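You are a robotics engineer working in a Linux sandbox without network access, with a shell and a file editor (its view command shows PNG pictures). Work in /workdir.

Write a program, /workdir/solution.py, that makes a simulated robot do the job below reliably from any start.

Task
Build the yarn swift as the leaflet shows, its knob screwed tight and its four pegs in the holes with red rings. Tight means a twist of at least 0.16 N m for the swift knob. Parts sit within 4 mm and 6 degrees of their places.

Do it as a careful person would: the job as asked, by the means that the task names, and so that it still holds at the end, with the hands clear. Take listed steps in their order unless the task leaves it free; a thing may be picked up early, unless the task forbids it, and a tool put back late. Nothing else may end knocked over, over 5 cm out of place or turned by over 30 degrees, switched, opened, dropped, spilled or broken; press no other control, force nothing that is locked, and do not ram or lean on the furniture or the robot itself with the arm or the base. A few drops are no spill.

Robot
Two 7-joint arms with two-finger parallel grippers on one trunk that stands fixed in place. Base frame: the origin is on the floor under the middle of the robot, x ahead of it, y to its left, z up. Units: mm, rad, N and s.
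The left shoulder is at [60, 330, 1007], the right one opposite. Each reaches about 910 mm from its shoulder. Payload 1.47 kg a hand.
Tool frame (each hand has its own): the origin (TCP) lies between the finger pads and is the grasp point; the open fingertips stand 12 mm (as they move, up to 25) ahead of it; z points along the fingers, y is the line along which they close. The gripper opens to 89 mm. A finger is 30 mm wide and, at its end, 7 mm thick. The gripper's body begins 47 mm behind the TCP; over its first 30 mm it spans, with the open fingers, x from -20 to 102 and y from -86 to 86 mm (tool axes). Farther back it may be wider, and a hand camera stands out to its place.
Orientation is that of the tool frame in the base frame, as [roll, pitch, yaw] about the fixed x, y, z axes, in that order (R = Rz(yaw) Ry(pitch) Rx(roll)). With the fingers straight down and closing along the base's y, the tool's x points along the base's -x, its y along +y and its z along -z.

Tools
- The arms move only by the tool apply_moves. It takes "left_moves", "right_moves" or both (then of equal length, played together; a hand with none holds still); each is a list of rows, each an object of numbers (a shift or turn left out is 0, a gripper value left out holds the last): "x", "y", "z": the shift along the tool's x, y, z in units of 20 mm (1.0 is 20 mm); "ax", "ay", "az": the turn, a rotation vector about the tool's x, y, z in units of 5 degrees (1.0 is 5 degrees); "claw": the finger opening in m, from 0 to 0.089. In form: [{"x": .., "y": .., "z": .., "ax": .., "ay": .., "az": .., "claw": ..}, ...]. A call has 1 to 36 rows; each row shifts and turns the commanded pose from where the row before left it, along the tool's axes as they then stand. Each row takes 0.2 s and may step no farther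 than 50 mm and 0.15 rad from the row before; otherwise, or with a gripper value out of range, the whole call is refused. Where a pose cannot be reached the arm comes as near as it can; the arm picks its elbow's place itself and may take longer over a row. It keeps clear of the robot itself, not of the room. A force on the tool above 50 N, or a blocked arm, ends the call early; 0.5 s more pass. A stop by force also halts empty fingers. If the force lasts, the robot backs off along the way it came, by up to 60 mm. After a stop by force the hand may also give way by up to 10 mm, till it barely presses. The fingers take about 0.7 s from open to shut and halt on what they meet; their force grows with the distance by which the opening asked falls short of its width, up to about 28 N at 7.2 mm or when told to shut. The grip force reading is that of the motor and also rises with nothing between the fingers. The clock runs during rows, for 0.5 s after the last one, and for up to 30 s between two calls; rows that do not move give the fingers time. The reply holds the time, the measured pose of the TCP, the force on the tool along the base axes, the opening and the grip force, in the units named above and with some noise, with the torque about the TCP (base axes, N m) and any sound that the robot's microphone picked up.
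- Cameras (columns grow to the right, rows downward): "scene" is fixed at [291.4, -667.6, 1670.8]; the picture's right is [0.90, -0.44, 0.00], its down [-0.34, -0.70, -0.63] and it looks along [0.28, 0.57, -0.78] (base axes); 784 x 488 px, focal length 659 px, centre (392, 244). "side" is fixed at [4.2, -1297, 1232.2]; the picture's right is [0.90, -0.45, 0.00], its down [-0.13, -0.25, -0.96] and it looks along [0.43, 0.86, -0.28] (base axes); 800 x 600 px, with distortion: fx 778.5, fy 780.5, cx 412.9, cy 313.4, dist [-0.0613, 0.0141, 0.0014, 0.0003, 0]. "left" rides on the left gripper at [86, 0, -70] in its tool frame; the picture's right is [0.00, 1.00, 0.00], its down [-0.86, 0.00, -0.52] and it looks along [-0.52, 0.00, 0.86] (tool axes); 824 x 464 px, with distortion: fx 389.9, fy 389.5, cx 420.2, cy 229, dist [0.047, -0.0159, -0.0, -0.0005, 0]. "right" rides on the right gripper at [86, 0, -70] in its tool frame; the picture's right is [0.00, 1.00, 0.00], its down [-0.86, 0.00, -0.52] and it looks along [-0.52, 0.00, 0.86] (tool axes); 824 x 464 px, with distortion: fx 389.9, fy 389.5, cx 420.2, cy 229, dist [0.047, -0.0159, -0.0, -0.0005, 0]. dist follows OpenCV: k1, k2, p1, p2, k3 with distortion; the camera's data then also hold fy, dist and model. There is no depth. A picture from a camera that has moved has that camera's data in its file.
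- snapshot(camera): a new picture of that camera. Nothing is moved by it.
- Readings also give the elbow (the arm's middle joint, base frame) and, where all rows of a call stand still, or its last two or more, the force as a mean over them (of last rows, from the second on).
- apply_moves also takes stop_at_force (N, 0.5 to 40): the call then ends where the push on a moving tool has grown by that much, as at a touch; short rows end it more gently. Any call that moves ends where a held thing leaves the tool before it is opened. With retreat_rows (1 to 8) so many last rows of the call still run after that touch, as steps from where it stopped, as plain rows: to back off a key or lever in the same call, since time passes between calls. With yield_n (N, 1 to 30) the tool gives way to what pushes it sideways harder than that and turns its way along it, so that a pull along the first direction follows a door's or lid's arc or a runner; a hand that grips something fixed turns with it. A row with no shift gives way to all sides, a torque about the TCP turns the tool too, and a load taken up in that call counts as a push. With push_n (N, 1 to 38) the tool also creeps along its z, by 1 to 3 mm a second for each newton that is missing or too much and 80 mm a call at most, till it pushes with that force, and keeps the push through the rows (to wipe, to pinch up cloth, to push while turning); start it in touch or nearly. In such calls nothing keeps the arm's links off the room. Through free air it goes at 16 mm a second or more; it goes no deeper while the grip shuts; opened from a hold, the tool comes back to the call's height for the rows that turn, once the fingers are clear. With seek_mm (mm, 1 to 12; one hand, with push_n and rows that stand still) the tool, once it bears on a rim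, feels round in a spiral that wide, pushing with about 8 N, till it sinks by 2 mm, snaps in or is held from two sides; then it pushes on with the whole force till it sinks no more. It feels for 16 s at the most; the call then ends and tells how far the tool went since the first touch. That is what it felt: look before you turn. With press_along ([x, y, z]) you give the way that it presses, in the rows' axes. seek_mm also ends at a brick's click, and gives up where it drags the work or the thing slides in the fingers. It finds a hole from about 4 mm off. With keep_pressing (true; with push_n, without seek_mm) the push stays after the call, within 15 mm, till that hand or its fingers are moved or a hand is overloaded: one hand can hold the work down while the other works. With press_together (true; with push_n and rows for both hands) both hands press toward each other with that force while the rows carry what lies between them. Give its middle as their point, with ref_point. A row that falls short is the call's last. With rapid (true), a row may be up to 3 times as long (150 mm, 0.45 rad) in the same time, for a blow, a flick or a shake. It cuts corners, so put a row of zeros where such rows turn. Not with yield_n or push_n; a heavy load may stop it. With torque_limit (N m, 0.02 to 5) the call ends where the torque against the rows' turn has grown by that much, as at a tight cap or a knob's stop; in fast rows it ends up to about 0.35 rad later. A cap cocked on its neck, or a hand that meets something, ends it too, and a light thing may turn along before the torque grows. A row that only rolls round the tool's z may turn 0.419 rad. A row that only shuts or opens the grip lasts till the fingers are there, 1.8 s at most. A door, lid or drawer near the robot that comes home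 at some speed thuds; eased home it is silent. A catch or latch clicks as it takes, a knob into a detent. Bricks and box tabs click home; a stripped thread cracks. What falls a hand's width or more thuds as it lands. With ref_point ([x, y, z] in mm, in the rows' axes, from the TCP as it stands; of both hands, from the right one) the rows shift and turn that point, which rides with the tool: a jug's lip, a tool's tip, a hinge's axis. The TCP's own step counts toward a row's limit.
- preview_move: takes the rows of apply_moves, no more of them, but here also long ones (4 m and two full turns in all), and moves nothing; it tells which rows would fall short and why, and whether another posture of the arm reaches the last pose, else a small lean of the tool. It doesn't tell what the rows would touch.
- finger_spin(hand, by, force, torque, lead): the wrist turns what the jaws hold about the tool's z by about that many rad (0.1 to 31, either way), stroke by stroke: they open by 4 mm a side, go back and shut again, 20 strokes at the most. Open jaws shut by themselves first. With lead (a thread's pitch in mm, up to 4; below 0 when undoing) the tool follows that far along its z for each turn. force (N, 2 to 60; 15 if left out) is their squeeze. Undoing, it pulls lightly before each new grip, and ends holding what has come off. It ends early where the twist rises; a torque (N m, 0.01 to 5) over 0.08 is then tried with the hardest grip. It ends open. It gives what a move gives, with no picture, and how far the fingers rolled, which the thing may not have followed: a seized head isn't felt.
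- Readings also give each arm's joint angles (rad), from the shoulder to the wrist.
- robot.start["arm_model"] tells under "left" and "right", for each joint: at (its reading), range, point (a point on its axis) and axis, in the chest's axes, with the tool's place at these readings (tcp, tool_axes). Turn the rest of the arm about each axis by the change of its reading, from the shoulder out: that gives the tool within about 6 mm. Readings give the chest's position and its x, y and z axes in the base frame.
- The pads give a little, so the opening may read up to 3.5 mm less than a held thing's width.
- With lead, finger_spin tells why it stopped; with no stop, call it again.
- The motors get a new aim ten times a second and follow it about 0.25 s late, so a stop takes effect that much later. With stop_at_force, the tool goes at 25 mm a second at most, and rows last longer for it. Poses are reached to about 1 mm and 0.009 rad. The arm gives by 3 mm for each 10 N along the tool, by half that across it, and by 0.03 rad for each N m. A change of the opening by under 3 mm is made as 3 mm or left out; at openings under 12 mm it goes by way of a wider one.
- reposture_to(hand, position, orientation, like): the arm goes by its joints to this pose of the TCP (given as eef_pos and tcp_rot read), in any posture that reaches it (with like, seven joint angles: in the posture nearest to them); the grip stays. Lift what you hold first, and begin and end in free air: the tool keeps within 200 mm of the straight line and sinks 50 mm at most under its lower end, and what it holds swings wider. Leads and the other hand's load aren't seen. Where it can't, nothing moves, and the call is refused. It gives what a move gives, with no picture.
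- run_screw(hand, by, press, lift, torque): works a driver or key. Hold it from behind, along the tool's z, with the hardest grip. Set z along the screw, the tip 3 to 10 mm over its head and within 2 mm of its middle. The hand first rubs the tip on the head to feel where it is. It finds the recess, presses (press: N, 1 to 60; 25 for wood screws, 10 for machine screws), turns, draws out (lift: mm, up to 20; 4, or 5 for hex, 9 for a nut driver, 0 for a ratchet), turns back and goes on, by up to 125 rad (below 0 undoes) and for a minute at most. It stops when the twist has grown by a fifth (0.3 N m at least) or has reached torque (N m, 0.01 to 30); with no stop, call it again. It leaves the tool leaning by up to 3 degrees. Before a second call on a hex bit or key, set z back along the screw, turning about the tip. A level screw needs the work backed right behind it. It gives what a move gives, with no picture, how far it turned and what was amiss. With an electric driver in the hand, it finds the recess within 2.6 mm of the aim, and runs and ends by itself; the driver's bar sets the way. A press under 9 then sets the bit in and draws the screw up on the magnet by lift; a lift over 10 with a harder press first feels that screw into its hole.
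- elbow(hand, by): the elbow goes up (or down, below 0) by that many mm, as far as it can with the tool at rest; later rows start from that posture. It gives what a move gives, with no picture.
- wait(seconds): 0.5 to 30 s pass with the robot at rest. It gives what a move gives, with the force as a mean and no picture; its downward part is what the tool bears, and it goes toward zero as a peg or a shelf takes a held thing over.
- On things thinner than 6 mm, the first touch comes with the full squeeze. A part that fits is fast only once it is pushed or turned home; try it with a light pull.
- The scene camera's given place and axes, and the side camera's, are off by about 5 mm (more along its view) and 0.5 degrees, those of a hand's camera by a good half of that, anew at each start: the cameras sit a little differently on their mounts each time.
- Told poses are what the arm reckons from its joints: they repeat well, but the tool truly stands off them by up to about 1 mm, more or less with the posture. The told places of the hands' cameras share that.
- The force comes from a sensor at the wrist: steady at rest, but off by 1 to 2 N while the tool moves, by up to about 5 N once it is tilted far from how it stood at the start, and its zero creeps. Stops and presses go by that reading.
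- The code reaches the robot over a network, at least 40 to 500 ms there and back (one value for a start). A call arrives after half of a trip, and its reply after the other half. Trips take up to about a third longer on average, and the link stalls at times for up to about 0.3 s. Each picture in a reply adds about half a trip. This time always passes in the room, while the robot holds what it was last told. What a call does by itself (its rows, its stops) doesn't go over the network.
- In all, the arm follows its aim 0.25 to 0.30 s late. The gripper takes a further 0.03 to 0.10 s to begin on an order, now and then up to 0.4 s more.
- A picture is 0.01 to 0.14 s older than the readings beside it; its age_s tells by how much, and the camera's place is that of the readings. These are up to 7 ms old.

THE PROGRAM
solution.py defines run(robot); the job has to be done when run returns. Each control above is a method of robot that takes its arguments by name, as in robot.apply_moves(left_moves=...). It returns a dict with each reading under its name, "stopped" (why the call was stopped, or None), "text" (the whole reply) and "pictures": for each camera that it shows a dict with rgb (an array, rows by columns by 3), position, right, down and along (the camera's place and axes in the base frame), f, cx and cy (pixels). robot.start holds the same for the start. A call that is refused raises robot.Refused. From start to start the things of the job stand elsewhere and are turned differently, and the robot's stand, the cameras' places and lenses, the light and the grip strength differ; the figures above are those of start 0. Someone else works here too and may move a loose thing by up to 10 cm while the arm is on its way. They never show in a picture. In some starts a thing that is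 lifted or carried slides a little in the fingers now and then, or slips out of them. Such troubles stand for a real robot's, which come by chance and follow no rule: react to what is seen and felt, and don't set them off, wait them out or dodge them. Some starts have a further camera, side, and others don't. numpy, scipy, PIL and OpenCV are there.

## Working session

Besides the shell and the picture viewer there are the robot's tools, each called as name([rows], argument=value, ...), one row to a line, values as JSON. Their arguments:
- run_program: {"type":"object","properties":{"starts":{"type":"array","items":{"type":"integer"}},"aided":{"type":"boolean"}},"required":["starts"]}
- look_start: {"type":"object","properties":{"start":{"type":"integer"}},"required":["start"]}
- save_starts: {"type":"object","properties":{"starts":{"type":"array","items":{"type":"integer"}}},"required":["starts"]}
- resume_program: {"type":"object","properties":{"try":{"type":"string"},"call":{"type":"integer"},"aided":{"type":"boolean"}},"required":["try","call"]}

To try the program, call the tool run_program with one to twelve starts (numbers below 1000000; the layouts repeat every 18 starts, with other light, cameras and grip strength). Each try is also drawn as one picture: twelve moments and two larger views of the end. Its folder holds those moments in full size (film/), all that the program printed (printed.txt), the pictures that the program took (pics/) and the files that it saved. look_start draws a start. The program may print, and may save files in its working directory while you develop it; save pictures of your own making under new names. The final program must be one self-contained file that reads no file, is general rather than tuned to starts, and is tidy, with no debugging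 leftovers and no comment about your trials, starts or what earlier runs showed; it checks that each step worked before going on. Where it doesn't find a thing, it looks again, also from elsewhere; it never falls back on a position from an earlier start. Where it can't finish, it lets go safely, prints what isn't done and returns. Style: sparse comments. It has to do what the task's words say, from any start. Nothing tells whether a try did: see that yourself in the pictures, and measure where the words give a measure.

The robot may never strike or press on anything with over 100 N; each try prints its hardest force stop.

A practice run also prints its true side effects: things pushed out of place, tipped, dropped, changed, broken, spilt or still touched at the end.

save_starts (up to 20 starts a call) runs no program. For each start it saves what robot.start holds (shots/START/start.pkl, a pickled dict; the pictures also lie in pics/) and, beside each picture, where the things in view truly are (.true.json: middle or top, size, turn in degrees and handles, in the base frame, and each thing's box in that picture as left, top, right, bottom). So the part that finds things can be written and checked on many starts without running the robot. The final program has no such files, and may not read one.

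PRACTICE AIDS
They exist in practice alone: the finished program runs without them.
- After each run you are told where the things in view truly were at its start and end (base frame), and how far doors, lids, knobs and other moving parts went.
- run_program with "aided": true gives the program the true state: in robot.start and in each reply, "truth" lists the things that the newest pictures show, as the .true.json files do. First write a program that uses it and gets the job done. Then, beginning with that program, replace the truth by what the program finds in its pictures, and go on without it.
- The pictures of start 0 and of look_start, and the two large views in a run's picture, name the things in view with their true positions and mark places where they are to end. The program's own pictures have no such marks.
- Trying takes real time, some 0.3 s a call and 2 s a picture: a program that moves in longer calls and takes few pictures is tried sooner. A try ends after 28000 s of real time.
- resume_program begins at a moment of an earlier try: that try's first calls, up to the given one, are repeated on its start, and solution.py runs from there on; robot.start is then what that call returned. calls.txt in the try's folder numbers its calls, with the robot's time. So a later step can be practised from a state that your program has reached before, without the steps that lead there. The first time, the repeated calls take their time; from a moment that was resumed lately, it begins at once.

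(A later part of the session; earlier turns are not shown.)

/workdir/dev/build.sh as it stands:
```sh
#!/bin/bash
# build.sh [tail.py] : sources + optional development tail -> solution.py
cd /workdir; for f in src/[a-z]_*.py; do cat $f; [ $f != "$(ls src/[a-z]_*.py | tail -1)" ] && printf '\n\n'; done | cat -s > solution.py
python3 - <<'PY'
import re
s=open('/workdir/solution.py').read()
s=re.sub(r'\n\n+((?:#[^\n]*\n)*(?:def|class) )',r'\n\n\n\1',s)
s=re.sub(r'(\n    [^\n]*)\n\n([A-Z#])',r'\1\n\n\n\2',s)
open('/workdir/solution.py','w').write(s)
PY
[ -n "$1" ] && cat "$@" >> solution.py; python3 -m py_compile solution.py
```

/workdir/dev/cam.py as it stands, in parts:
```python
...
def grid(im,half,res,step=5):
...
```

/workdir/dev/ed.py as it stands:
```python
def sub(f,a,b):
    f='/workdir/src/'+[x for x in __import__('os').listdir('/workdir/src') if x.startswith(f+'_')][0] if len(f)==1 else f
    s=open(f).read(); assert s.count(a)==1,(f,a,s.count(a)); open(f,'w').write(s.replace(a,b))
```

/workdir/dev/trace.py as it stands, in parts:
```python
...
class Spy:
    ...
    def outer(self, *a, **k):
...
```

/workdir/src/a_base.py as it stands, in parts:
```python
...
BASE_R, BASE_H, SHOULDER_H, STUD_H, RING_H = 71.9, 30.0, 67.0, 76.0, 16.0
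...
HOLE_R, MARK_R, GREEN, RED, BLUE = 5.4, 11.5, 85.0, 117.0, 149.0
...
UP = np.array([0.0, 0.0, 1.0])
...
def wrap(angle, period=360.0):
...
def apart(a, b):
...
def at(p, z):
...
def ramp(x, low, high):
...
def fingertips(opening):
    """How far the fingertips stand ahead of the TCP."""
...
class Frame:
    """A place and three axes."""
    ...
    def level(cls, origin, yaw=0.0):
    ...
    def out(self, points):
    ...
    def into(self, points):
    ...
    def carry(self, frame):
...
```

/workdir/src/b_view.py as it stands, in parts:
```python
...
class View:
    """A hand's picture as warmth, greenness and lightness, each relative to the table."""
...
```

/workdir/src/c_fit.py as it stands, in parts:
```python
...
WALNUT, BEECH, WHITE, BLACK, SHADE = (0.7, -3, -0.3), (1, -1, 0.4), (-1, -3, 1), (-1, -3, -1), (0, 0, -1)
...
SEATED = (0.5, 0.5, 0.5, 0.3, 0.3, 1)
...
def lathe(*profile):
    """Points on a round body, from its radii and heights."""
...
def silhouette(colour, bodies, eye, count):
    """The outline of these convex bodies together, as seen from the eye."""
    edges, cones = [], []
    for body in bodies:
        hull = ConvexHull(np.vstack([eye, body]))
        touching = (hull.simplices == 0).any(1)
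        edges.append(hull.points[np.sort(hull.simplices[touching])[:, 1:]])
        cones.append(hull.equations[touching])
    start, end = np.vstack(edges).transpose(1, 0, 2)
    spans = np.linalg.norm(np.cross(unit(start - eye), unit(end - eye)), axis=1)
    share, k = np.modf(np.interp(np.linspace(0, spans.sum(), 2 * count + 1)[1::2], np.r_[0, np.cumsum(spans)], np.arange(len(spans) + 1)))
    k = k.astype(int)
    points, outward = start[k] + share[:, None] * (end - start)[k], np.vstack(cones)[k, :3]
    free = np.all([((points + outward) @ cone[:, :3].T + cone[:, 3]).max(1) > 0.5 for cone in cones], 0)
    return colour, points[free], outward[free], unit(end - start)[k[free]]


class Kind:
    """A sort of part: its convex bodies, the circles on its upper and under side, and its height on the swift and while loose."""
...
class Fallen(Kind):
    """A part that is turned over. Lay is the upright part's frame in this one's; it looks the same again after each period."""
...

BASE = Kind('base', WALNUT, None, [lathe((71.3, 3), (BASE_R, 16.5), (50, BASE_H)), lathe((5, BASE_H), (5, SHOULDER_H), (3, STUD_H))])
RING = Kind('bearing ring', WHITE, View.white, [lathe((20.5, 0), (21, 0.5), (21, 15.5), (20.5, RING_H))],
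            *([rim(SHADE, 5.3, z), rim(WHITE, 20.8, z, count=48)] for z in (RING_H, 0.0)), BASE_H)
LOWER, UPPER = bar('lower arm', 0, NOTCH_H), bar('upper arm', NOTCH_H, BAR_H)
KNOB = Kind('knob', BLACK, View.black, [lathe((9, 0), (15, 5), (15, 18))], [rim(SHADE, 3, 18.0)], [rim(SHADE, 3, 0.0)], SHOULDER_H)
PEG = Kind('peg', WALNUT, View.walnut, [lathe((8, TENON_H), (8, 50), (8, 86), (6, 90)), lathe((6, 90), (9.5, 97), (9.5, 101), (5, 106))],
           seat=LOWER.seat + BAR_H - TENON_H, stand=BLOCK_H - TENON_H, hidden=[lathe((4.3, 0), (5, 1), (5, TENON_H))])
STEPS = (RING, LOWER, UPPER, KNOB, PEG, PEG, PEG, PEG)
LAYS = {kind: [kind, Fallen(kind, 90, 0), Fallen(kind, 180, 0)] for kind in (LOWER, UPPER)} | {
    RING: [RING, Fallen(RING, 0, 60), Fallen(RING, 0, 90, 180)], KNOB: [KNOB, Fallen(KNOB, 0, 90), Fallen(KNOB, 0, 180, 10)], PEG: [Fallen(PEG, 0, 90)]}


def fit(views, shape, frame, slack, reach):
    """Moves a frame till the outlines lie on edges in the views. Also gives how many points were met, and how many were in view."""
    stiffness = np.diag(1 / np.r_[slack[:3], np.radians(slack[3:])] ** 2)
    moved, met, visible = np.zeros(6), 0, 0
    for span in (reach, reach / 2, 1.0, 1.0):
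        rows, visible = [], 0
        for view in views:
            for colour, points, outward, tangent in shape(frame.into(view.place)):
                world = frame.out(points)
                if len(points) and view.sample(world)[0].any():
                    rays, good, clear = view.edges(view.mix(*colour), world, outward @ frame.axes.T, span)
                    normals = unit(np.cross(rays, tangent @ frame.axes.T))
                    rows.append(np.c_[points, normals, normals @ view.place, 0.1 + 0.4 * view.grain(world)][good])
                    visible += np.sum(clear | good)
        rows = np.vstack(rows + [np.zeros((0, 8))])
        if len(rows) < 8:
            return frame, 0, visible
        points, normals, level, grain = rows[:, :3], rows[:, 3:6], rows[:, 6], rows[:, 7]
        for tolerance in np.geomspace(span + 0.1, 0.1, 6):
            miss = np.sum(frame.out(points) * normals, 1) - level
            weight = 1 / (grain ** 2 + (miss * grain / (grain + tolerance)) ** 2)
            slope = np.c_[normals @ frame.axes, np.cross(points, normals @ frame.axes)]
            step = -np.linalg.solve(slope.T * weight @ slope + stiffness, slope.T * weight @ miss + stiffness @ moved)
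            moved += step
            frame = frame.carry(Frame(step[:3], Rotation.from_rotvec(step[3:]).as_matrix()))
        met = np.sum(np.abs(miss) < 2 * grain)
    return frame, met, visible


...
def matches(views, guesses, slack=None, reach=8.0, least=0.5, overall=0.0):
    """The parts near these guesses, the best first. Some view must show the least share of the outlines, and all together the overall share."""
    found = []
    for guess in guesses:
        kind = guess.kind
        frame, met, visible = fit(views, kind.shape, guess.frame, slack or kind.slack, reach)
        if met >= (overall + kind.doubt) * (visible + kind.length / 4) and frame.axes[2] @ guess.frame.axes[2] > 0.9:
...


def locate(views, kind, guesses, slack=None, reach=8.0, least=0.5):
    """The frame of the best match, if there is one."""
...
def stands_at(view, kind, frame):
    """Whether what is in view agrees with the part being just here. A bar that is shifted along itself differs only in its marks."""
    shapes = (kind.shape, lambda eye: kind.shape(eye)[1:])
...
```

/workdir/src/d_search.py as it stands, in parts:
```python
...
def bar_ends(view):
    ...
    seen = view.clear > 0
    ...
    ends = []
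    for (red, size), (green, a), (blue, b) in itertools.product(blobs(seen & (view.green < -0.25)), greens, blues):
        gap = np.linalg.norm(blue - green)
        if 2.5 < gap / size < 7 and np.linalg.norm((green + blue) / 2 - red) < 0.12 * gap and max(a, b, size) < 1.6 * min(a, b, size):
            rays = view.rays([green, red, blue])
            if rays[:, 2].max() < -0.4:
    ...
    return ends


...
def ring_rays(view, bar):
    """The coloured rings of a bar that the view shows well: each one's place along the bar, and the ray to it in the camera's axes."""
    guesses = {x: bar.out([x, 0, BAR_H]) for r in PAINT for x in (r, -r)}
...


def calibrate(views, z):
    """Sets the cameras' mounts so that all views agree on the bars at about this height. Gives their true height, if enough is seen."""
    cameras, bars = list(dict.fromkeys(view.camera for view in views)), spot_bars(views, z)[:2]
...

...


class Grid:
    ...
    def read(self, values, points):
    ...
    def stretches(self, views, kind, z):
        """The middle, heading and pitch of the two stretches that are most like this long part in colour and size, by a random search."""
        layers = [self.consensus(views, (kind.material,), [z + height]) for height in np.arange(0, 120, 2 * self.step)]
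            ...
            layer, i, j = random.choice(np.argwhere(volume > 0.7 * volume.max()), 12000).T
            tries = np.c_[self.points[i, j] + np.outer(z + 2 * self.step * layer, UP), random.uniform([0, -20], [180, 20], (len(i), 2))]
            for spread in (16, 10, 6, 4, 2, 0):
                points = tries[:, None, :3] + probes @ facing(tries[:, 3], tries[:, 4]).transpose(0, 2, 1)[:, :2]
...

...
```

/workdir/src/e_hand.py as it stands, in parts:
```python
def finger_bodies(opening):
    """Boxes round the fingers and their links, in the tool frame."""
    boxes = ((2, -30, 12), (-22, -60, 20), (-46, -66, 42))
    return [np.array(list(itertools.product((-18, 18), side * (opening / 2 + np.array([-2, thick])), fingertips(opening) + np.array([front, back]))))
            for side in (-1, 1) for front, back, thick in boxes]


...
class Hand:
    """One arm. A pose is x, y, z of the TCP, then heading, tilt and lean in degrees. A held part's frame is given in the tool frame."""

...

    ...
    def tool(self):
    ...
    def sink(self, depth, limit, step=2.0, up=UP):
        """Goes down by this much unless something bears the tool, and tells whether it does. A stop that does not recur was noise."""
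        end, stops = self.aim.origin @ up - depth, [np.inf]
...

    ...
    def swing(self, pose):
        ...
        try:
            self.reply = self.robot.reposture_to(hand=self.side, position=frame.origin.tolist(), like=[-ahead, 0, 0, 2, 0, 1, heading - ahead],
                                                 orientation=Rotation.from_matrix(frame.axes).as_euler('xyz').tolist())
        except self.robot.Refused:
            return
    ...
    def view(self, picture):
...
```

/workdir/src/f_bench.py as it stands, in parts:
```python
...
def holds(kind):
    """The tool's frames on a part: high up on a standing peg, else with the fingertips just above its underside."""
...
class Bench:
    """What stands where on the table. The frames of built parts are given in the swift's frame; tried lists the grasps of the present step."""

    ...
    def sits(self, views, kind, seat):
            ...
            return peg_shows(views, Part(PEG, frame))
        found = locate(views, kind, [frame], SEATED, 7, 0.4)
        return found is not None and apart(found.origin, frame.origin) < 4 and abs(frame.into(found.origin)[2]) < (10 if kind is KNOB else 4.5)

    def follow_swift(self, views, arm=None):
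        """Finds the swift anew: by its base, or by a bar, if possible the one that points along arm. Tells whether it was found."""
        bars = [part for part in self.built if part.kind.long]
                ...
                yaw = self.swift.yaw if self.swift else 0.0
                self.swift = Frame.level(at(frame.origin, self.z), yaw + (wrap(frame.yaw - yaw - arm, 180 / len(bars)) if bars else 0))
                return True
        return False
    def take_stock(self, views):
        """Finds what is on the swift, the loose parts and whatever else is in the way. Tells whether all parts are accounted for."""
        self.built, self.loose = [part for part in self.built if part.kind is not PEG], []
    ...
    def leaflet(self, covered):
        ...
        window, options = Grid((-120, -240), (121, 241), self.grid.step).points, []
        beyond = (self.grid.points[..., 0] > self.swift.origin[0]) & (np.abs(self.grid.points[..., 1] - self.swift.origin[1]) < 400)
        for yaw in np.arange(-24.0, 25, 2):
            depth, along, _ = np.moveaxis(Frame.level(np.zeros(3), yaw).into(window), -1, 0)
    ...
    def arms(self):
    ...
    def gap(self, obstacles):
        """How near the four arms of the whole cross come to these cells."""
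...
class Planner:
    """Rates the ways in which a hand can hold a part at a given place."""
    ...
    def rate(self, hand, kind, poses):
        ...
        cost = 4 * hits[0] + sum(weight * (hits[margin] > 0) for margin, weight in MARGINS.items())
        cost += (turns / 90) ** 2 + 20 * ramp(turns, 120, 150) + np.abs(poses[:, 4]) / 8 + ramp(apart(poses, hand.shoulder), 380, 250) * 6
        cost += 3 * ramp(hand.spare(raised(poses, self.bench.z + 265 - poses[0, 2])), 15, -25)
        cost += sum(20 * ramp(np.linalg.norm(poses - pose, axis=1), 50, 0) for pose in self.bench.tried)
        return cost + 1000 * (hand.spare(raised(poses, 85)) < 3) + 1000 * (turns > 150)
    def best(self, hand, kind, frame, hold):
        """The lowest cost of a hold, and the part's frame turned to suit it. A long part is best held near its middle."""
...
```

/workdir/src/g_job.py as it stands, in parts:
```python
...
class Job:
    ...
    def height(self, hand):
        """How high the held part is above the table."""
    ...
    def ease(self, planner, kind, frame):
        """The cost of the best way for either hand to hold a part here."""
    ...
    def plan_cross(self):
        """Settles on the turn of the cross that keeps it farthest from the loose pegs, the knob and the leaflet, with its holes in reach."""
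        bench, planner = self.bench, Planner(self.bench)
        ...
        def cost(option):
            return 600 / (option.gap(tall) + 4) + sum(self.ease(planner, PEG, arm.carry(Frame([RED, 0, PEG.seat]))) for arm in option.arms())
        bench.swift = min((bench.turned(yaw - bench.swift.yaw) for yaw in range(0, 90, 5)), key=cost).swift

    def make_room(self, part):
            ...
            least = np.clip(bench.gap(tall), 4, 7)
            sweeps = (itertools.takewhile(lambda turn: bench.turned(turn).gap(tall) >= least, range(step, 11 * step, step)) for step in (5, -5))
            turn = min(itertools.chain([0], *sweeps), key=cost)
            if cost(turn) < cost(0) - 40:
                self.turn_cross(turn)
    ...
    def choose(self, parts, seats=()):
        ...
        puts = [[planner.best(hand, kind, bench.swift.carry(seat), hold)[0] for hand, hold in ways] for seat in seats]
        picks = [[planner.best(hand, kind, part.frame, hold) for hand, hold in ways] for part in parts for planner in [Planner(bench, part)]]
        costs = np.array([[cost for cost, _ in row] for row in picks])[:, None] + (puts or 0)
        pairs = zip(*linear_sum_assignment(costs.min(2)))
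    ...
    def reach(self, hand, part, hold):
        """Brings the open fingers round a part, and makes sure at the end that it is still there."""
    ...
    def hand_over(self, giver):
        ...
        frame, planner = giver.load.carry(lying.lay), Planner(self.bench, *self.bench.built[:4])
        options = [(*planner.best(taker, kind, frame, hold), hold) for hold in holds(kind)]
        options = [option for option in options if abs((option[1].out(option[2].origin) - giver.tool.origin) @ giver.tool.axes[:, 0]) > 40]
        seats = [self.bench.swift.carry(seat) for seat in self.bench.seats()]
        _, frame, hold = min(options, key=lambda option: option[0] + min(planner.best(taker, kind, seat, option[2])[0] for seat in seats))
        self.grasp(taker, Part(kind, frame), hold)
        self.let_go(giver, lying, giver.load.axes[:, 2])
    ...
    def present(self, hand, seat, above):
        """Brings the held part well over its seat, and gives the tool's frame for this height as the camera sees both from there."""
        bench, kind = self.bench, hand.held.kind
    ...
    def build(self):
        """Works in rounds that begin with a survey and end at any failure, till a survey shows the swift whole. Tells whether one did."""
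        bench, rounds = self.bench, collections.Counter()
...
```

```bash
cd /workdir && cp -r src old/src_v8 && python3 - <<'E'
exec(open('dev/ed.py').read())
sub('c','''    share, k = np.modf(np.interp(np.linspace(0, spans.sum(), 2 * count + 1)[1::2], np.r_[0, np.cumsum(spans)], np.arange(len(spans) + 1)))
''','''    stations = np.linspace(0, spans.sum(), 2 * count + 1)[1::2]
    share, k = np.modf(np.interp(stations, np.r_[0, np.cumsum(spans)], np.arange(len(spans) + 1)))
''')
sub('c','''BASE = Kind('base', WALNUT, None, [lathe((71.3, 3), (BASE_R, 16.5), (50, BASE_H)), lathe((5, BASE_H), (5, SHOULDER_H), (3, STUD_H))])
''','''BASE = Kind('base', WALNUT, None,
            [lathe((71.3, 3), (BASE_R, 16.5), (50, BASE_H)), lathe((5, BASE_H), (5, SHOULDER_H), (3, STUD_H))])
''')
sub('c','''PEG = Kind('peg', WALNUT, View.walnut, [lathe(''','''PEG = Kind('peg', WALNUT, View.walnut,
           [lathe(''')
sub('c','''LAYS = {kind: [kind, Fallen(kind, 90, 0), Fallen(kind, 180, 0)] for kind in (LOWER, UPPER)} | {
    RING: [RING, Fallen(RING, 0, 60), Fallen(RING, 0, 90, 180)], KNOB: [KNOB, Fallen(KNOB, 0, 90), Fallen(KNOB, 0, 180, 10)], PEG: [Fallen(PEG, 0, 90)]}
''','''LAYS = {LOWER: [LOWER, Fallen(LOWER, 90, 0), Fallen(LOWER, 180, 0)],
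        UPPER: [UPPER, Fallen(UPPER, 90, 0), Fallen(UPPER, 180, 0)],
        RING: [RING, Fallen(RING, 0, 60), Fallen(RING, 0, 90, 180)],
        KNOB: [KNOB, Fallen(KNOB, 0, 90), Fallen(KNOB, 0, 180, 10)],
        PEG: [Fallen(PEG, 0, 90)]}
''')
sub('c','''Also gives how many points were met, and how many were in view.''','''Also gives how many points are met and in view.''')
sub('c','''"""The parts near these guesses, the best first. Some view must show the least share of the outlines, and all together the overall share."""''',
 '''"""The parts near these guesses, best first. One view must show the least share of the outlines, all the overall share."""''')
sub('c','''"""Whether what is in view agrees with the part being just here. A bar that is shifted along itself differs only in its marks."""''',
 '''"""Whether the view agrees with the part being just here. A bar that is shifted along itself differs only in its marks."""''')
sub('d','''        gap = np.linalg.norm(blue - green)
        if 2.5 < gap / size < 7 and np.linalg.norm((green + blue) / 2 - red) < 0.12 * gap and max(a, b, size) < 1.6 * min(a, b, size):
''','''        gap, off = np.linalg.norm(blue - green), np.linalg.norm((green + blue) / 2 - red)
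        if 2.5 < gap / size < 7 and off < 0.12 * gap and max(a, b, size) < 1.6 * min(a, b, size):
''')
sub('d','''"""The coloured rings of a bar that the view shows well: each one's place along the bar, and the ray to it in the camera's axes."""''',
 '''"""For each coloured ring that the view shows well, its place along the bar and the ray to it in the camera's axes."""''')
sub('d','''"""Sets the cameras' mounts so that all views agree on the bars at about this height. Gives their true height, if enough is seen."""''',
 '''"""Sets the cameras' mounts so that all views agree on the bars near this height. Gives their height, if enough is seen."""''')
sub('d','''"""The middle, heading and pitch of the two stretches that are most like this long part in colour and size, by a random search."""''',
 '''"""Middle, heading and pitch of the two stretches most like this long part in colour and size, by a random search."""''')
sub('d','''            tries = np.c_[self.points[i, j] + np.outer(z + 2 * self.step * layer, UP), random.uniform([0, -20], [180, 20], (len(i), 2))]
''','''            middles = self.points[i, j] + np.outer(z + 2 * self.step * layer, UP)
            tries = np.c_[middles, random.uniform([0, -20], [180, 20], (len(middles), 2))]
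''')
sub('e','''    boxes = ((2, -30, 12), (-22, -60, 20), (-46, -66, 42))
    return [np.array(list(itertools.product((-18, 18), side * (opening / 2 + np.array([-2, thick])), fingertips(opening) + np.array([front, back]))))
''','''    boxes, half, tip = ((2, -30, 12), (-22, -60, 20), (-46, -66, 42)), opening / 2, fingertips(opening)
    return [np.array(list(itertools.product((-18, 18), (side * (half - 2), side * (half + thick)), (tip + front, tip + back))))
''')
sub('e','''"""One arm. A pose is x, y, z of the TCP, then heading, tilt and lean in degrees. A held part's frame is given in the tool frame."""''',
 '''"""One arm. A pose is the TCP's x, y, z, then heading, tilt and lean in degrees. A held part is given in the tool frame."""''')
sub('e','''"""Goes down by this much unless something bears the tool, and tells whether it does. A stop that does not recur was noise."""''',
 '''"""Goes down this far unless something bears the tool, and tells if so. A stop that does not recur was noise."""''')
sub('e','''        try:
            self.reply = self.robot.reposture_to(hand=self.side, position=frame.origin.tolist(), like=[-ahead, 0, 0, 2, 0, 1, heading - ahead],
''','''        posture = [-ahead, 0, 0, 2, 0, 1, heading - ahead]
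        try:
            self.reply = self.robot.reposture_to(hand=self.side, position=frame.origin.tolist(), like=posture,
''')
sub('f','''"""What stands where on the table. The frames of built parts are given in the swift's frame; tried lists the grasps of the present step."""''',
 '''"""What stands where on the table. Built parts are given in the swift's frame; tried lists the present step's grasps."""''')
sub('f','''        found = locate(views, kind, [frame], SEATED, 7, 0.4)
        return found is not None and apart(found.origin, frame.origin) < 4 and abs(frame.into(found.origin)[2]) < (10 if kind is KNOB else 4.5)
''','''        found, play = locate(views, kind, [frame], SEATED, 7, 0.4), 10 if kind is KNOB else 4.5
        return found is not None and apart(found.origin, frame.origin) < 4 and abs(frame.into(found.origin)[2]) < play
''')
sub('f','''if possible the one that points along arm. Tells whether it was found."""''','''if possible the one that points along arm. Tells if it did."""''')
sub('f','''                self.swift = Frame.level(at(frame.origin, self.z), yaw + (wrap(frame.yaw - yaw - arm, 180 / len(bars)) if bars else 0))
''','''                turn = wrap(frame.yaw - yaw - arm, 180 / len(bars)) if bars else 0.0
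                self.swift = Frame.level(at(frame.origin, self.z), yaw + turn)
''')
sub('f','''Tells whether all parts are accounted for."""''','''Tells whether all parts are found."""''')
sub('f','''        beyond = (self.grid.points[..., 0] > self.swift.origin[0]) & (np.abs(self.grid.points[..., 1] - self.swift.origin[1]) < 400)
''','''        x, y, _ = np.moveaxis(self.grid.points - self.swift.origin, -1, 0)
        beyond = (x > 0) & (np.abs(y) < 400)
''')
sub('f','''        cost += (turns / 90) ** 2 + 20 * ramp(turns, 120, 150) + np.abs(poses[:, 4]) / 8 + ramp(apart(poses, hand.shoulder), 380, 250) * 6
''','''        cost += (turns / 90) ** 2 + 20 * ramp(turns, 120, 150) + np.abs(poses[:, 4]) / 8
        cost += 6 * ramp(apart(poses, hand.shoulder), 380, 250)
''')
sub('g','''"""Settles on the turn of the cross that keeps it farthest from the loose pegs, the knob and the leaflet, with its holes in reach."""''',
 '''"""Settles on the turn of the cross that keeps it clear of the pegs, the knob and the leaflet, with its holes in reach."""''')
sub('g','''            return 600 / (option.gap(tall) + 4) + sum(self.ease(planner, PEG, arm.carry(Frame([RED, 0, PEG.seat]))) for arm in option.arms())
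''','''            holes = [arm.carry(Frame([RED, 0, PEG.seat])) for arm in option.arms()]
            return 600 / (option.gap(tall) + 4) + sum(self.ease(planner, PEG, hole) for hole in holes)
''')
sub('g','''            sweeps = (itertools.takewhile(lambda turn: bench.turned(turn).gap(tall) >= least, range(step, 11 * step, step)) for step in (5, -5))
''','''            sweeps = (itertools.takewhile(lambda turn: bench.turned(turn).gap(tall) >= least, range(step, 11 * step, step))
                      for step in (5, -5))
''')
sub('g','''        picks = [[planner.best(hand, kind, part.frame, hold) for hand, hold in ways] for part in parts for planner in [Planner(bench, part)]]
''','''        planners = {part: Planner(bench, part) for part in parts}
        picks = [[planners[part].best(hand, kind, part.frame, hold) for hand, hold in ways] for part in parts]
''')
sub('g','''        options = [(*planner.best(taker, kind, frame, hold), hold) for hold in holds(kind)]
        options = [option for option in options if abs((option[1].out(option[2].origin) - giver.tool.origin) @ giver.tool.axes[:, 0]) > 40]
        seats = [self.bench.swift.carry(seat) for seat in self.bench.seats()]
        _, frame, hold = min(options, key=lambda option: option[0] + min(planner.best(taker, kind, seat, option[2])[0] for seat in seats))
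''','''        seats, options = [self.bench.swift.carry(seat) for seat in self.bench.seats()], []
        for hold in holds(kind):
            cost, turned = planner.best(taker, kind, frame, hold)
            if abs(giver.tool.into(turned.out(hold.origin))[0]) > 40:
                options.append((cost + min(planner.best(taker, kind, seat, hold)[0] for seat in seats), turned, hold))
        _, frame, hold = min(options, key=lambda option: option[0])
''')
sub('g','''"""Brings the held part well over its seat, and gives the tool's frame for this height as the camera sees both from there."""''',
 '''"""Brings the held part well over its seat, looks at both, and gives the tool's frame for this height above the seat."""''')
sub('g','''"""Works in rounds that begin with a survey and end at any failure, till a survey shows the swift whole. Tells whether one did."""''',
 '''"""Works in rounds that begin with a survey and end at any failure. Tells whether a survey showed the swift whole."""''')
E
awk 'length>131{print FILENAME":"FNR": "length}' src/*.py
cat > dev/x14.py <<'E'
DROPS = {'bearing ring': 0, 'lower arm': 2, 'upper arm': 2}
UNTIL = 99
SALT = 133
E
dev/build.sh dev/trace.py dev/x10.py dev/x14.py
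```

```text
(no output)
```

run_program(starts=[10,0,3,7,11,14], aided=true)

```text
start 10: the program ran to its end; ended at 1449 s after 610 calls; force stops 0; side effects: none; picture: runs/050_start10/film.png
truly, at the start (base frame, mm): swift base middle [674.0, -105.0, 758.0], turned 133.0 degrees; bearing ring middle [494.0, -62.0, 728.0], turned 142.0 degrees; lower swift arm middle [597.0, 143.0, 730.0], turned -3.0 degrees; upper swift arm middle [619.0, -400.0, 730.0], turned -9.0 degrees; swift peg middle [533.0, 53.0, 783.0], turned -74.0 degrees; swift peg middle [595.0, 70.0, 783.0], turned -74.0 degrees; swift peg middle [605.0, -281.0, 783.0], turned -84.0 degrees; swift peg middle [668.0, -274.0, 783.0], turned -84.0 degrees; swift knob middle [487.0, -202.0, 729.0], turned 165.0 degrees; peg block middle [564.0, 62.0, 732.0], turned -74.0 degrees; peg block middle [637.0, -278.0, 732.0], turned -84.0 degrees
truly, at the end (base frame, mm): swift base middle [674.0, -106.0, 758.0], turned 133.0 degrees; bearing ring middle [674.0, -106.0, 758.0], turned 163.0 degrees; lower swift arm middle [674.0, -106.0, 776.0], turned -45.0 degrees; upper swift arm middle [674.0, -105.0, 776.0], turned -135.0 degrees; swift peg middle [592.0, -22.0, 825.0], turned -60.0 degrees; swift peg middle [756.0, -189.0, 825.0], turned -147.0 degrees; swift peg middle [757.0, -23.0, 825.0], turned -18.0 degrees; swift peg middle [592.0, -188.0, 825.0], turned -71.0 degrees; swift knob middle [674.0, -106.0, 796.0], turned 157.0 degrees; braiding stand top middle [530.0, -555.0, 743.0], turned -90.0 degrees; rest block middle [530.0, -555.0, 727.0], turned -90.0 degrees; braiding stand leg middle [680.0, -521.0, 821.0], turned -90.0 degrees; braiding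 stand leg middle [680.0, -589.0, 821.0], turned -90.0 degrees; large counterweight middle [465.0, -730.0, 726.0], turned -90.0 degrees; braiding stand leg middle [740.0, -521.0, 821.0], turned -90.0 degrees; braiding stand leg middle [740.0, -589.0, 821.0], turned -90.0 degrees
Setback: the bearing ring is not between the fingers.
DROP lower arm left [636.5 -50.4 886.  -39.7  10.   -0. ]
Setback: dropped on purpose.
  truth [('lower swift arm', [704.0, -27.0, 747.0], -31.0, 162), ('swift peg', [600.0, 77.0, 784.0], -72.0, 11)] found [('lower arm/2', [704.0, -27.0, 748.0], -31, 19)]
DROP upper arm right [ 616.2 -262.1  881.4   18.2    0.     0. ]
Setback: dropped on purpose.
  truth [('lower swift arm', [675.0, -105.0, 778.0], -44.0, 5), ('upper swift arm', [649.0, -250.0, 772.0], 20.0, 81), ('swift peg', [608.0, -290.0, 784.0], -81.0, 12)] found [('upper arm/1', [649.0, -250.0, 773.0], -160, 12)]
Setback: the seat of the upper arm is out of reach.
  truth [('upper swift arm', [479.0, -225.0, 742.0], 169.0, 17), ('swift peg', [609.0, -289.0, 784.0], -81.0, 12)] found [('upper arm', [480.0, -225.0, 743.0], 169, 19)]
DROP upper arm right [ 625.7 -140.9  849.4   39.6    0.6   -2. ]
Setback: dropped on purpose.
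  truth [('upper swift arm', [649.0, -113.0, 794.0], -130.0, 30), ('swift peg', [609.0, -289.0, 784.0], -81.0, 12)] found [('upper arm', [650.0, -114.0, 795.0], 50, 32)]
  truth [('upper swift arm', [674.0, -105.0, 776.0], -135.0, 0)] found []
The swift is built, its knob is tight and its four pegs are in the red-ringed holes.

start 0: the program ran to its end; ended at 1126 s after 517 calls; force stops 0; side effects: none; picture: runs/050_start0/film.png
truly, at the start (base frame, mm): swift base middle [671.0, -42.0, 758.0], turned -115.0 degrees; bearing ring middle [459.0, -164.0, 728.0], turned 111.0 degrees; lower swift arm middle [602.0, 215.0, 730.0], turned -2.0 degrees; upper swift arm middle [631.0, -356.0, 730.0], turned -7.0 degrees; swift peg middle [649.0, 114.0, 783.0], turned -73.0 degrees; swift peg middle [711.0, 133.0, 783.0], turned -73.0 degrees; swift peg middle [642.0, -233.0, 783.0], turned -72.0 degrees; swift peg middle [703.0, -213.0, 783.0], turned -72.0 degrees; swift knob middle [539.0, -22.0, 729.0], turned 76.0 degrees; large counterweight middle [465.0, -680.0, 726.0], turned -90.0 degrees; braiding stand top middle [530.0, -505.0, 743.0], turned -90.0 degrees; peg block middle [680.0, 123.0, 732.0], turned -73.0 degrees; rest block middle [530.0, -505.0, 727.0], turned -90.0 degrees; braiding stand leg middle [680.0, -539.0, 821.0], turned -90.0 degrees; braiding stand leg middle [680.0, -471.0, 821.0], turned -90.0 degrees; braiding stand base middle [630.0, -725.0, 747.0], turned -90.0 degrees
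truly, at the end (base frame, mm): swift base middle [668.0, -45.0, 758.0], turned -115.0 degrees; bearing ring middle [667.0, -45.0, 758.0], turned 122.0 degrees; lower swift arm middle [668.0, -45.0, 776.0], turned -47.0 degrees; upper swift arm middle [668.0, -45.0, 776.0], turned 43.0 degrees; swift peg middle [588.0, 41.0, 825.0], turned -86.0 degrees; swift peg middle [754.0, 34.0, 825.0], turned -92.0 degrees; swift peg middle [582.0, -124.0, 825.0], turned -58.0 degrees; swift peg middle [748.0, -130.0, 825.0], turned -39.0 degrees; swift knob middle [668.0, -45.0, 796.0], turned 76.0 degrees; braiding stand top middle [530.0, -505.0, 743.0], turned -90.0 degrees; rest block middle [530.0, -505.0, 727.0], turned -90.0 degrees; braiding stand leg middle [680.0, -471.0, 821.0], turned -90.0 degrees; braiding stand leg middle [680.0, -539.0, 821.0], turned -90.0 degrees; large counterweight middle [465.0, -680.0, 726.0], turned -90.0 degrees; braiding stand leg middle [740.0, -471.0, 821.0], turned -90.0 degrees; braiding stand leg middle [740.0, -539.0, 821.0], turned -90.0 degrees
DROP lower arm left [565.7 214.9 882.9  -1.7   0.   -0. ]
Setback: dropped on purpose.
  truth [('lower swift arm', [602.0, 212.0, 730.0], 7.0, 0)] found [('lower arm', [602.0, 210.0, 732.0], -173, 0)]
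DROP lower arm left [639.8 201.9 820.9   0.6   0.   -0. ]
Setback: dropped on purpose.
  truth [('lower swift arm', [604.0, 202.0, 730.0], 1.0, 0)] found [('lower arm', [603.0, 201.0, 732.0], -179, 0)]
DROP upper arm right [ 623.3 -172.4  880.8   23.3    0.    -0. ]
Setback: dropped on purpose.
  truth [('lower swift arm', [668.0, -45.0, 778.0], -49.0, 5), ('upper swift arm', [656.0, -161.0, 771.0], 19.0, 17)] found [('upper arm', [656.0, -162.0, 772.0], 20, 18)]
DROP upper arm right [ 614.2 -134.   851.9   28.2   26.6    6.5]
Setback: dropped on purpose.
  truth [('lower swift arm', [668.0, -45.0, 778.0], -47.0, 4), ('upper swift arm', [651.0, -124.0, 776.0], 17.0, 20)] found [('upper arm', [650.0, -125.0, 778.0], 17, 21)]
  truth [('upper swift arm', [668.0, -45.0, 776.0], 43.0, 0)] found []
The swift is built, its knob is tight and its four pegs are in the red-ringed holes.

start 3: the program ran to its end; ended at 1318 s after 599 calls; force stops 0; side effects: none; picture: runs/050_start3/film.png
truly, at the start (base frame, mm): swift base middle [558.0, -45.0, 758.0], turned 10.0 degrees; bearing ring middle [386.0, -39.0, 728.0], turned -164.0 degrees; lower swift arm middle [526.0, 206.0, 730.0], turned -3.0 degrees; upper swift arm middle [556.0, -350.0, 730.0], turned -3.0 degrees; swift peg middle [636.0, 93.0, 783.0], turned -62.0 degrees; swift peg middle [692.0, 124.0, 783.0], turned -62.0 degrees; swift peg middle [511.0, -197.0, 783.0], turned -71.0 degrees; swift peg middle [571.0, -176.0, 783.0], turned -71.0 degrees; swift knob middle [445.0, 89.0, 729.0], turned 102.0 degrees; peg block middle [541.0, -187.0, 732.0], turned -71.0 degrees; peg block middle [664.0, 108.0, 732.0], turned -62.0 degrees; braiding stand leg middle [630.0,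 -471.0, 821.0], turned -90.0 degrees; leaflet middle [875.0, -19.0, 853.0], turned -98.0 degrees; braiding stand top middle [480.0, -505.0, 743.0], turned -90.0 degrees; braiding stand leg middle [690.0, -471.0, 821.0], turned -90.0 degrees
truly, at the end (base frame, mm): swift base middle [557.0, -45.0, 758.0], turned 4.0 degrees; bearing ring middle [557.0, -45.0, 758.0], turned -151.0 degrees; lower swift arm middle [557.0, -45.0, 776.0], turned 21.0 degrees; upper swift arm middle [557.0, -45.0, 776.0], turned -69.0 degrees; swift peg middle [447.0, -86.0, 825.0], turned -126.0 degrees; swift peg middle [515.0, 65.0, 825.0], turned -71.0 degrees; swift peg middle [599.0, -154.0, 825.0], turned -80.0 degrees; swift peg middle [667.0, -3.0, 825.0], turned 36.0 degrees; swift knob middle [557.0, -45.0, 796.0], turned 115.0 degrees; braiding stand top middle [480.0, -505.0, 743.0], turned -90.0 degrees; braiding stand leg middle [630.0, -471.0, 821.0], turned -90.0 degrees; braiding stand leg middle [630.0, -539.0, 821.0], turned -90.0 degrees; rest block middle [480.0, -505.0, 727.0], turned -90.0 degrees; braiding stand leg middle [690.0, -471.0, 821.0], turned -90.0 degrees; braiding stand leg middle [690.0, -539.0, 821.0], turned -90.0 degrees; large counterweight middle [415.0, -680.0, 726.0], turned -90.0 degrees
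DROP lower arm left [536.9  13.8 850.1 -58.2   0.    0. ]
Setback: dropped on purpose.
  truth [('lower swift arm', [616.0, 20.0, 737.0], -49.0, 142)] found [('lower arm/2', [616.0, 20.0, 737.0], -49, 38)]
Setback: the lower arm is not between the fingers.
  truth [('lower swift arm', [616.0, 20.0, 737.0], -49.0, 142)] found [('lower arm/2', [616.0, 20.0, 737.0], 131, 38)]
DROP upper arm right [ 542.5 -236.   881.8   45.6    0.    -0. ]
Setback: dropped on purpose.
  truth [('upper swift arm', [602.0, -239.0, 730.0], 56.0, 180), ('swift peg', [564.0, -168.0, 784.0], -80.0, 13)] found [('upper arm/2', [603.0, -239.0, 731.0], -123, 0)]
Setback: the upper arm has shifted in the fingers.
  truth [] found [('upper arm/2', [559.0, -349.0, 731.0], 177, 0)]
Setback: the upper arm has shifted in the fingers.
  truth [] found [('upper arm/2', [560.0, -349.0, 731.0], -3, 0)]
  truth [('upper swift arm', [557.0, -45.0, 776.0], -69.0, 0)] found []
The swift is built, its knob is tight and its four pegs are in the red-ringed holes.

start 7: the program ran to its end; ended at 967 s after 457 calls; force stops 0; side effects: none; picture: runs/050_start7/film.png
truly, at the start (base frame, mm): swift base middle [595.0, -78.0, 758.0], turned 178.0 degrees; bearing ring middle [488.0, 63.0, 728.0], turned 74.0 degrees; lower swift arm middle [554.0, 146.0, 730.0], turned -1.0 degrees; upper swift arm middle [415.0, -145.0, 730.0], turned -96.0 degrees; swift peg middle [591.0, 80.0, 783.0], turned -103.0 degrees; swift peg middle [653.0, 66.0, 783.0], turned -103.0 degrees; swift peg middle [615.0, -263.0, 783.0], turned -84.0 degrees; swift peg middle [679.0, -256.0, 783.0], turned -84.0 degrees; swift knob middle [596.0, -191.0, 729.0], turned 147.0 degrees; peg block middle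 [647.0, -260.0, 732.0], turned -84.0 degrees; braiding stand leg middle [630.0, -521.0, 821.0], turned -90.0 degrees
truly, at the end (base frame, mm): swift base middle [595.0, -78.0, 758.0], turned 178.0 degrees; bearing ring middle [596.0, -78.0, 758.0], turned 33.0 degrees; lower swift arm middle [595.0, -78.0, 776.0], turned 136.0 degrees; upper swift arm middle [595.0, -78.0, 776.0], turned 46.0 degrees; swift peg middle [676.0, 7.0, 825.0], turned -101.0 degrees; swift peg middle [514.0, -163.0, 825.0], turned -100.0 degrees; swift peg middle [511.0, 2.0, 825.0], turned -57.0 degrees; swift peg middle [680.0, -159.0, 825.0], turned -61.0 degrees; swift knob middle [595.0, -78.0, 796.0], turned 74.0 degrees; braiding stand top middle [480.0, -555.0, 743.0], turned -90.0 degrees; braiding stand leg middle [630.0, -521.0, 821.0], turned -90.0 degrees; rest block middle [480.0, -555.0, 727.0], turned -90.0 degrees; braiding stand leg middle [630.0, -589.0, 821.0], turned -90.0 degrees; braiding stand leg middle [690.0, -521.0, 821.0], turned -90.0 degrees; braiding stand leg middle [690.0, -589.0, 821.0], turned -90.0 degrees; large counterweight middle [415.0, -730.0, 726.0], turned -90.0 degrees
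DROP lower arm left [564.2 -22.1 848.1 -43.1   0.   -0. ]
Setback: dropped on purpose.
  truth [('lower swift arm', [623.0, -1.0, 746.0], -36.0, 132)] found [('lower arm/1', [623.0, -3.0, 747.0], -36, 44)]
DROP upper arm right [ 516.4 -130.9  882.9   58.    -0.    -0. ]
Setback: dropped on purpose.
  truth [('lower swift arm', [595.0, -77.0, 778.0], 135.0, 5), ('upper swift arm', [526.0, -105.0, 780.0], -104.0, 76)] found [('upper arm/1', [526.0, -106.0, 781.0], 76, 22)]
  truth [('upper swift arm', [595.0, -78.0, 776.0], 46.0, 0)] found []
The swift is built, its knob is tight and its four pegs are in the red-ringed holes.

start 11: the program ran to its end; ended at 1068 s after 532 calls; force stops 0; side effects: none; picture: runs/050_start11/film.png
truly, at the start (base frame, mm): swift base middle [548.0, -60.0, 758.0], turned -87.0 degrees; bearing ring middle [583.0, 198.0, 728.0], turned -33.0 degrees; lower swift arm middle [661.0, 18.0, 730.0], turned 89.0 degrees; upper swift arm middle [554.0, -301.0, 730.0], turned -169.0 degrees; swift peg middle [470.0, 90.0, 783.0], turned -74.0 degrees; swift peg middle [532.0, 108.0, 783.0], turned -74.0 degrees; swift peg middle [547.0, -205.0, 783.0], turned -91.0 degrees; swift peg middle [611.0, -206.0, 783.0], turned -91.0 degrees; swift knob middle [389.0, 59.0, 729.0], turned 27.0 degrees; peg block middle [501.0, 99.0, 732.0], turned -74.0 degrees; peg block middle [579.0, -205.0, 732.0], turned -91.0 degrees; braiding stand leg middle [630.0, -471.0, 821.0], turned -90.0 degrees
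truly, at the end (base frame, mm): swift base middle [549.0, -60.0, 758.0], turned -86.0 degrees; bearing ring middle [549.0, -60.0, 758.0], turned -91.0 degrees; lower swift arm middle [549.0, -60.0, 776.0], turned 65.0 degrees; upper swift arm middle [549.0, -60.0, 776.0], turned 155.0 degrees; swift peg middle [655.0, -109.0, 825.0], turned -104.0 degrees; swift peg middle [499.0, -166.0, 825.0], turned 174.0 degrees; swift peg middle [599.0, 46.0, 825.0], turned -62.0 degrees; swift peg middle [443.0, -11.0, 825.0], turned -82.0 degrees; swift knob middle [549.0, -60.0, 796.0], turned 36.0 degrees; braiding stand top middle [480.0, -505.0, 743.0], turned -90.0 degrees; braiding stand leg middle [630.0, -471.0, 821.0], turned -90.0 degrees; braiding stand leg middle [630.0, -539.0, 821.0], turned -90.0 degrees; rest block middle [480.0, -505.0, 727.0], turned -90.0 degrees; braiding stand leg middle [690.0, -471.0, 821.0], turned -90.0 degrees; braiding stand leg middle [690.0, -539.0, 821.0], turned -90.0 degrees; large counterweight middle [415.0, -680.0, 726.0], turned -90.0 degrees
DROP lower arm left [661.9  54.1 779.6 -91.2   0.    0. ]
Setback: dropped on purpose.
  truth [('lower swift arm', [659.0, 18.0, 730.0], 85.0, 0)] found [('lower arm', [660.0, 17.0, 732.0], -95, 0)]
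DROP lower arm left [587.3 -68.3 846.  -18.1  -0.   -0. ]
Setback: dropped on purpose.
  truth [('lower swift arm', [567.0, 14.0, 749.0], -24.0, 157)] found [('lower arm/2', [568.0, 13.0, 751.0], 156, 24)]
DROP upper arm right [ 517.5 -228.6  882.9   -0.1    0.     0. ]
Setback: dropped on purpose.
  truth [('upper swift arm', [555.0, -246.0, 750.0], 155.0, 15)] found [('upper arm', [555.0, -246.0, 752.0], 155, 17)]
DROP upper arm right [503.5 -66.8 852.4 -25.4   9.1   2.3]
Setback: dropped on purpose.
  truth [('upper swift arm', [548.0, -84.0, 790.0], 155.0, 22)] found [('upper arm', [548.0, -85.0, 792.0], 155, 22)]
  truth [('upper swift arm', [549.0, -60.0, 776.0], 155.0, 0)] found []
The swift is built, its knob is tight and its four pegs are in the red-ringed holes.

start 14: the program ran to its end; ended at 1003 s after 480 calls; force stops 0; side effects: none; picture: runs/050_start14/film.png
truly, at the start (base frame, mm): swift base middle [616.0, -87.0, 758.0], turned 70.0 degrees; bearing ring middle [487.0, -279.0, 728.0], turned -13.0 degrees; lower swift arm middle [633.0, 162.0, 730.0], turned -6.0 degrees; upper swift arm middle [592.0, -362.0, 730.0], turned -171.0 degrees; swift peg middle [660.0, 65.0, 783.0], turned -93.0 degrees; swift peg middle [724.0, 62.0, 783.0], turned -93.0 degrees; swift peg middle [616.0, -257.0, 783.0], turned -90.0 degrees; swift peg middle [680.0, -257.0, 783.0], turned -90.0 degrees; swift knob middle [473.0, -75.0, 729.0], turned -140.0 degrees; peg block middle [692.0, 63.0, 732.0], turned -93.0 degrees; peg block middle [648.0, -257.0, 732.0], turned -90.0 degrees
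truly, at the end (base frame, mm): swift base middle [615.0, -87.0, 758.0], turned 68.0 degrees; bearing ring middle [615.0, -87.0, 758.0], turned 44.0 degrees; lower swift arm middle [615.0, -87.0, 776.0], turned 33.0 degrees; upper swift arm middle [615.0, -87.0, 776.0], turned 123.0 degrees; swift peg middle [518.0, -151.0, 825.0], turned -134.0 degrees; swift peg middle [714.0, -23.0, 825.0], turned -79.0 degrees; swift peg middle [679.0, -185.0, 825.0], turned -90.0 degrees; swift peg middle [551.0, 11.0, 825.0], turned 63.0 degrees; swift knob middle [615.0, -87.0, 796.0], turned 143.0 degrees; braiding stand top middle [530.0, -555.0, 743.0], turned -90.0 degrees; rest block middle [530.0, -555.0, 727.0], turned -90.0 degrees; braiding stand leg middle [680.0, -521.0, 821.0], turned -90.0 degrees; braiding stand leg middle [680.0, -589.0, 821.0], turned -90.0 degrees; large counterweight middle [465.0, -730.0, 726.0], turned -90.0 degrees; braiding stand leg middle [740.0, -521.0, 821.0], turned -90.0 degrees; braiding stand leg middle [740.0, -589.0, 821.0], turned -90.0 degrees
DROP lower arm left [593.2 -35.2 849.8 -45.1  -0.    0. ]
Setback: dropped on purpose.
  truth [('lower swift arm', [665.0, 4.0, 734.0], -31.0, 90)] found [('lower arm/1', [666.0, 4.0, 735.0], -31, 0)]
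DROP upper arm right [ 555.  -369.3  778.8    8.9   -0.    -0. ]
Setback: dropped on purpose.
  truth [('upper swift arm', [591.0, -362.0, 730.0], -167.0, 0)] found [('upper arm', [591.0, -362.0, 731.0], -167, 0)]
DROP upper arm right [ 635.8 -141.2  881.4  -48.3   -0.    -0. ]
Setback: dropped on purpose.
  truth [('upper swift arm', [615.0, -114.0, 790.0], 135.0, 22)] found [('upper arm', [616.0, -115.0, 790.0], 135, 21)]
  truth [('upper swift arm', [615.0, -87.0, 776.0], 123.0, 0)] found []
The swift is built, its knob is tight and its four pegs are in the red-ringed holes.
```

```bash
cd /workdir && cat dev/build.sh && dev/build.sh && wc solution.py && tail -60 solution.py && grep -n -i "trace\|truth\|open(\|np.save\|imwrite\|pickle" solution.py
```

```text
#!/bin/bash
# build.sh [tail.py] : sources + optional development tail -> solution.py
cd /workdir; for f in src/[a-z]_*.py; do cat $f; [ $f != "$(ls src/[a-z]_*.py | tail -1)" ] && printf '\n\n'; done | cat -s > solution.py
python3 - <<'PY'
import re
s=open('/workdir/solution.py').read()
s=re.sub(r'\n\n+((?:#[^\n]*\n)*(?:def|class) )',r'\n\n\n\1',s)
s=re.sub(r'(\n    [^\n]*)\n\n([A-Z#])',r'\1\n\n\n\2',s)
open('/workdir/solution.py','w').write(s)
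PY
[ -n "$1" ] && cat "$@" >> solution.py; python3 -m py_compile solution.py
 1414  8523 71270 solution.py
        hold, planner = hand.held.frame.inverse, Planner(bench, *bench.built[:4])
        seat = min(seats, key=lambda seat: planner.best(hand, kind, bench.swift.carry(seat), hold)[0])
        {KNOB: self.screw, PEG: self.plug}.get(kind, self.thread)(hand, seat)
        self.let_go(hand, kind)
        bench.built.append(Part(kind, seat))
        bench.tried, self.home = [], None
        view = self.look(hand)
        bench.follow_swift([view], seat.yaw)
        if not bench.sits([view], kind, seat):
            bench.loose.append(bench.built.pop().on(bench.swift))
            raise Trouble(f'the {kind.name} is not seen in its seat')

    def tighten_again(self):
        part, hand, hold, _ = self.choose([Part(KNOB, self.bench.swift.lifted(KNOB.seat + 3))])
        self.reach(hand, part, hold)
        self.tighten(hand)
        self.let_go(hand, KNOB)

    def withdraw(self, *keep):
        """Parks the hands. What they hold is put back first, unless it is of a kind to keep."""
        for hand in sorted(self.hands, key=lambda hand: hand.held is not None):
            if hand.held and hand.held.kind not in keep:
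                self.put_back(hand)
            self.park(hand)

    def build(self):
        """Works in rounds that begin with a survey and end at any failure. Tells whether a survey showed the swift whole."""
        bench, rounds = self.bench, collections.Counter()
        while max(rounds.values(), default=0) < 8:
            try:
                self.withdraw(PEG)
                self.survey()
                if bench.count(KNOB) and not self.tight:
                    self.tighten_again()
                elif not bench.next:
                    return True
                while bench.next:
                    self.add(bench.next)
            except Exception as trouble:
                print(f'Setback: {trouble}.')
            rounds[len(bench.built)] += 1
        return False

    def give_up(self):
        for _ in range(3):
            try:
                self.withdraw()
            except Exception as trouble:
                print(f'Setback: {trouble}.')
        missing = collections.Counter(kind.name for kind in STEPS[len(self.bench.built) - 1:])
        left = [f'putting on {count} x {name}' for name, count in missing.items()] + ['tightening the knob'] * (not self.tight)
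        print(f"Not done: {', '.join(left) or 'the last check'}.")


def run(robot):
    job = Job(robot)
    if job.build():
        print('The swift is built, its knob is tight and its four pegs are in the red-ringed holes.')
    else:
        job.give_up()
```

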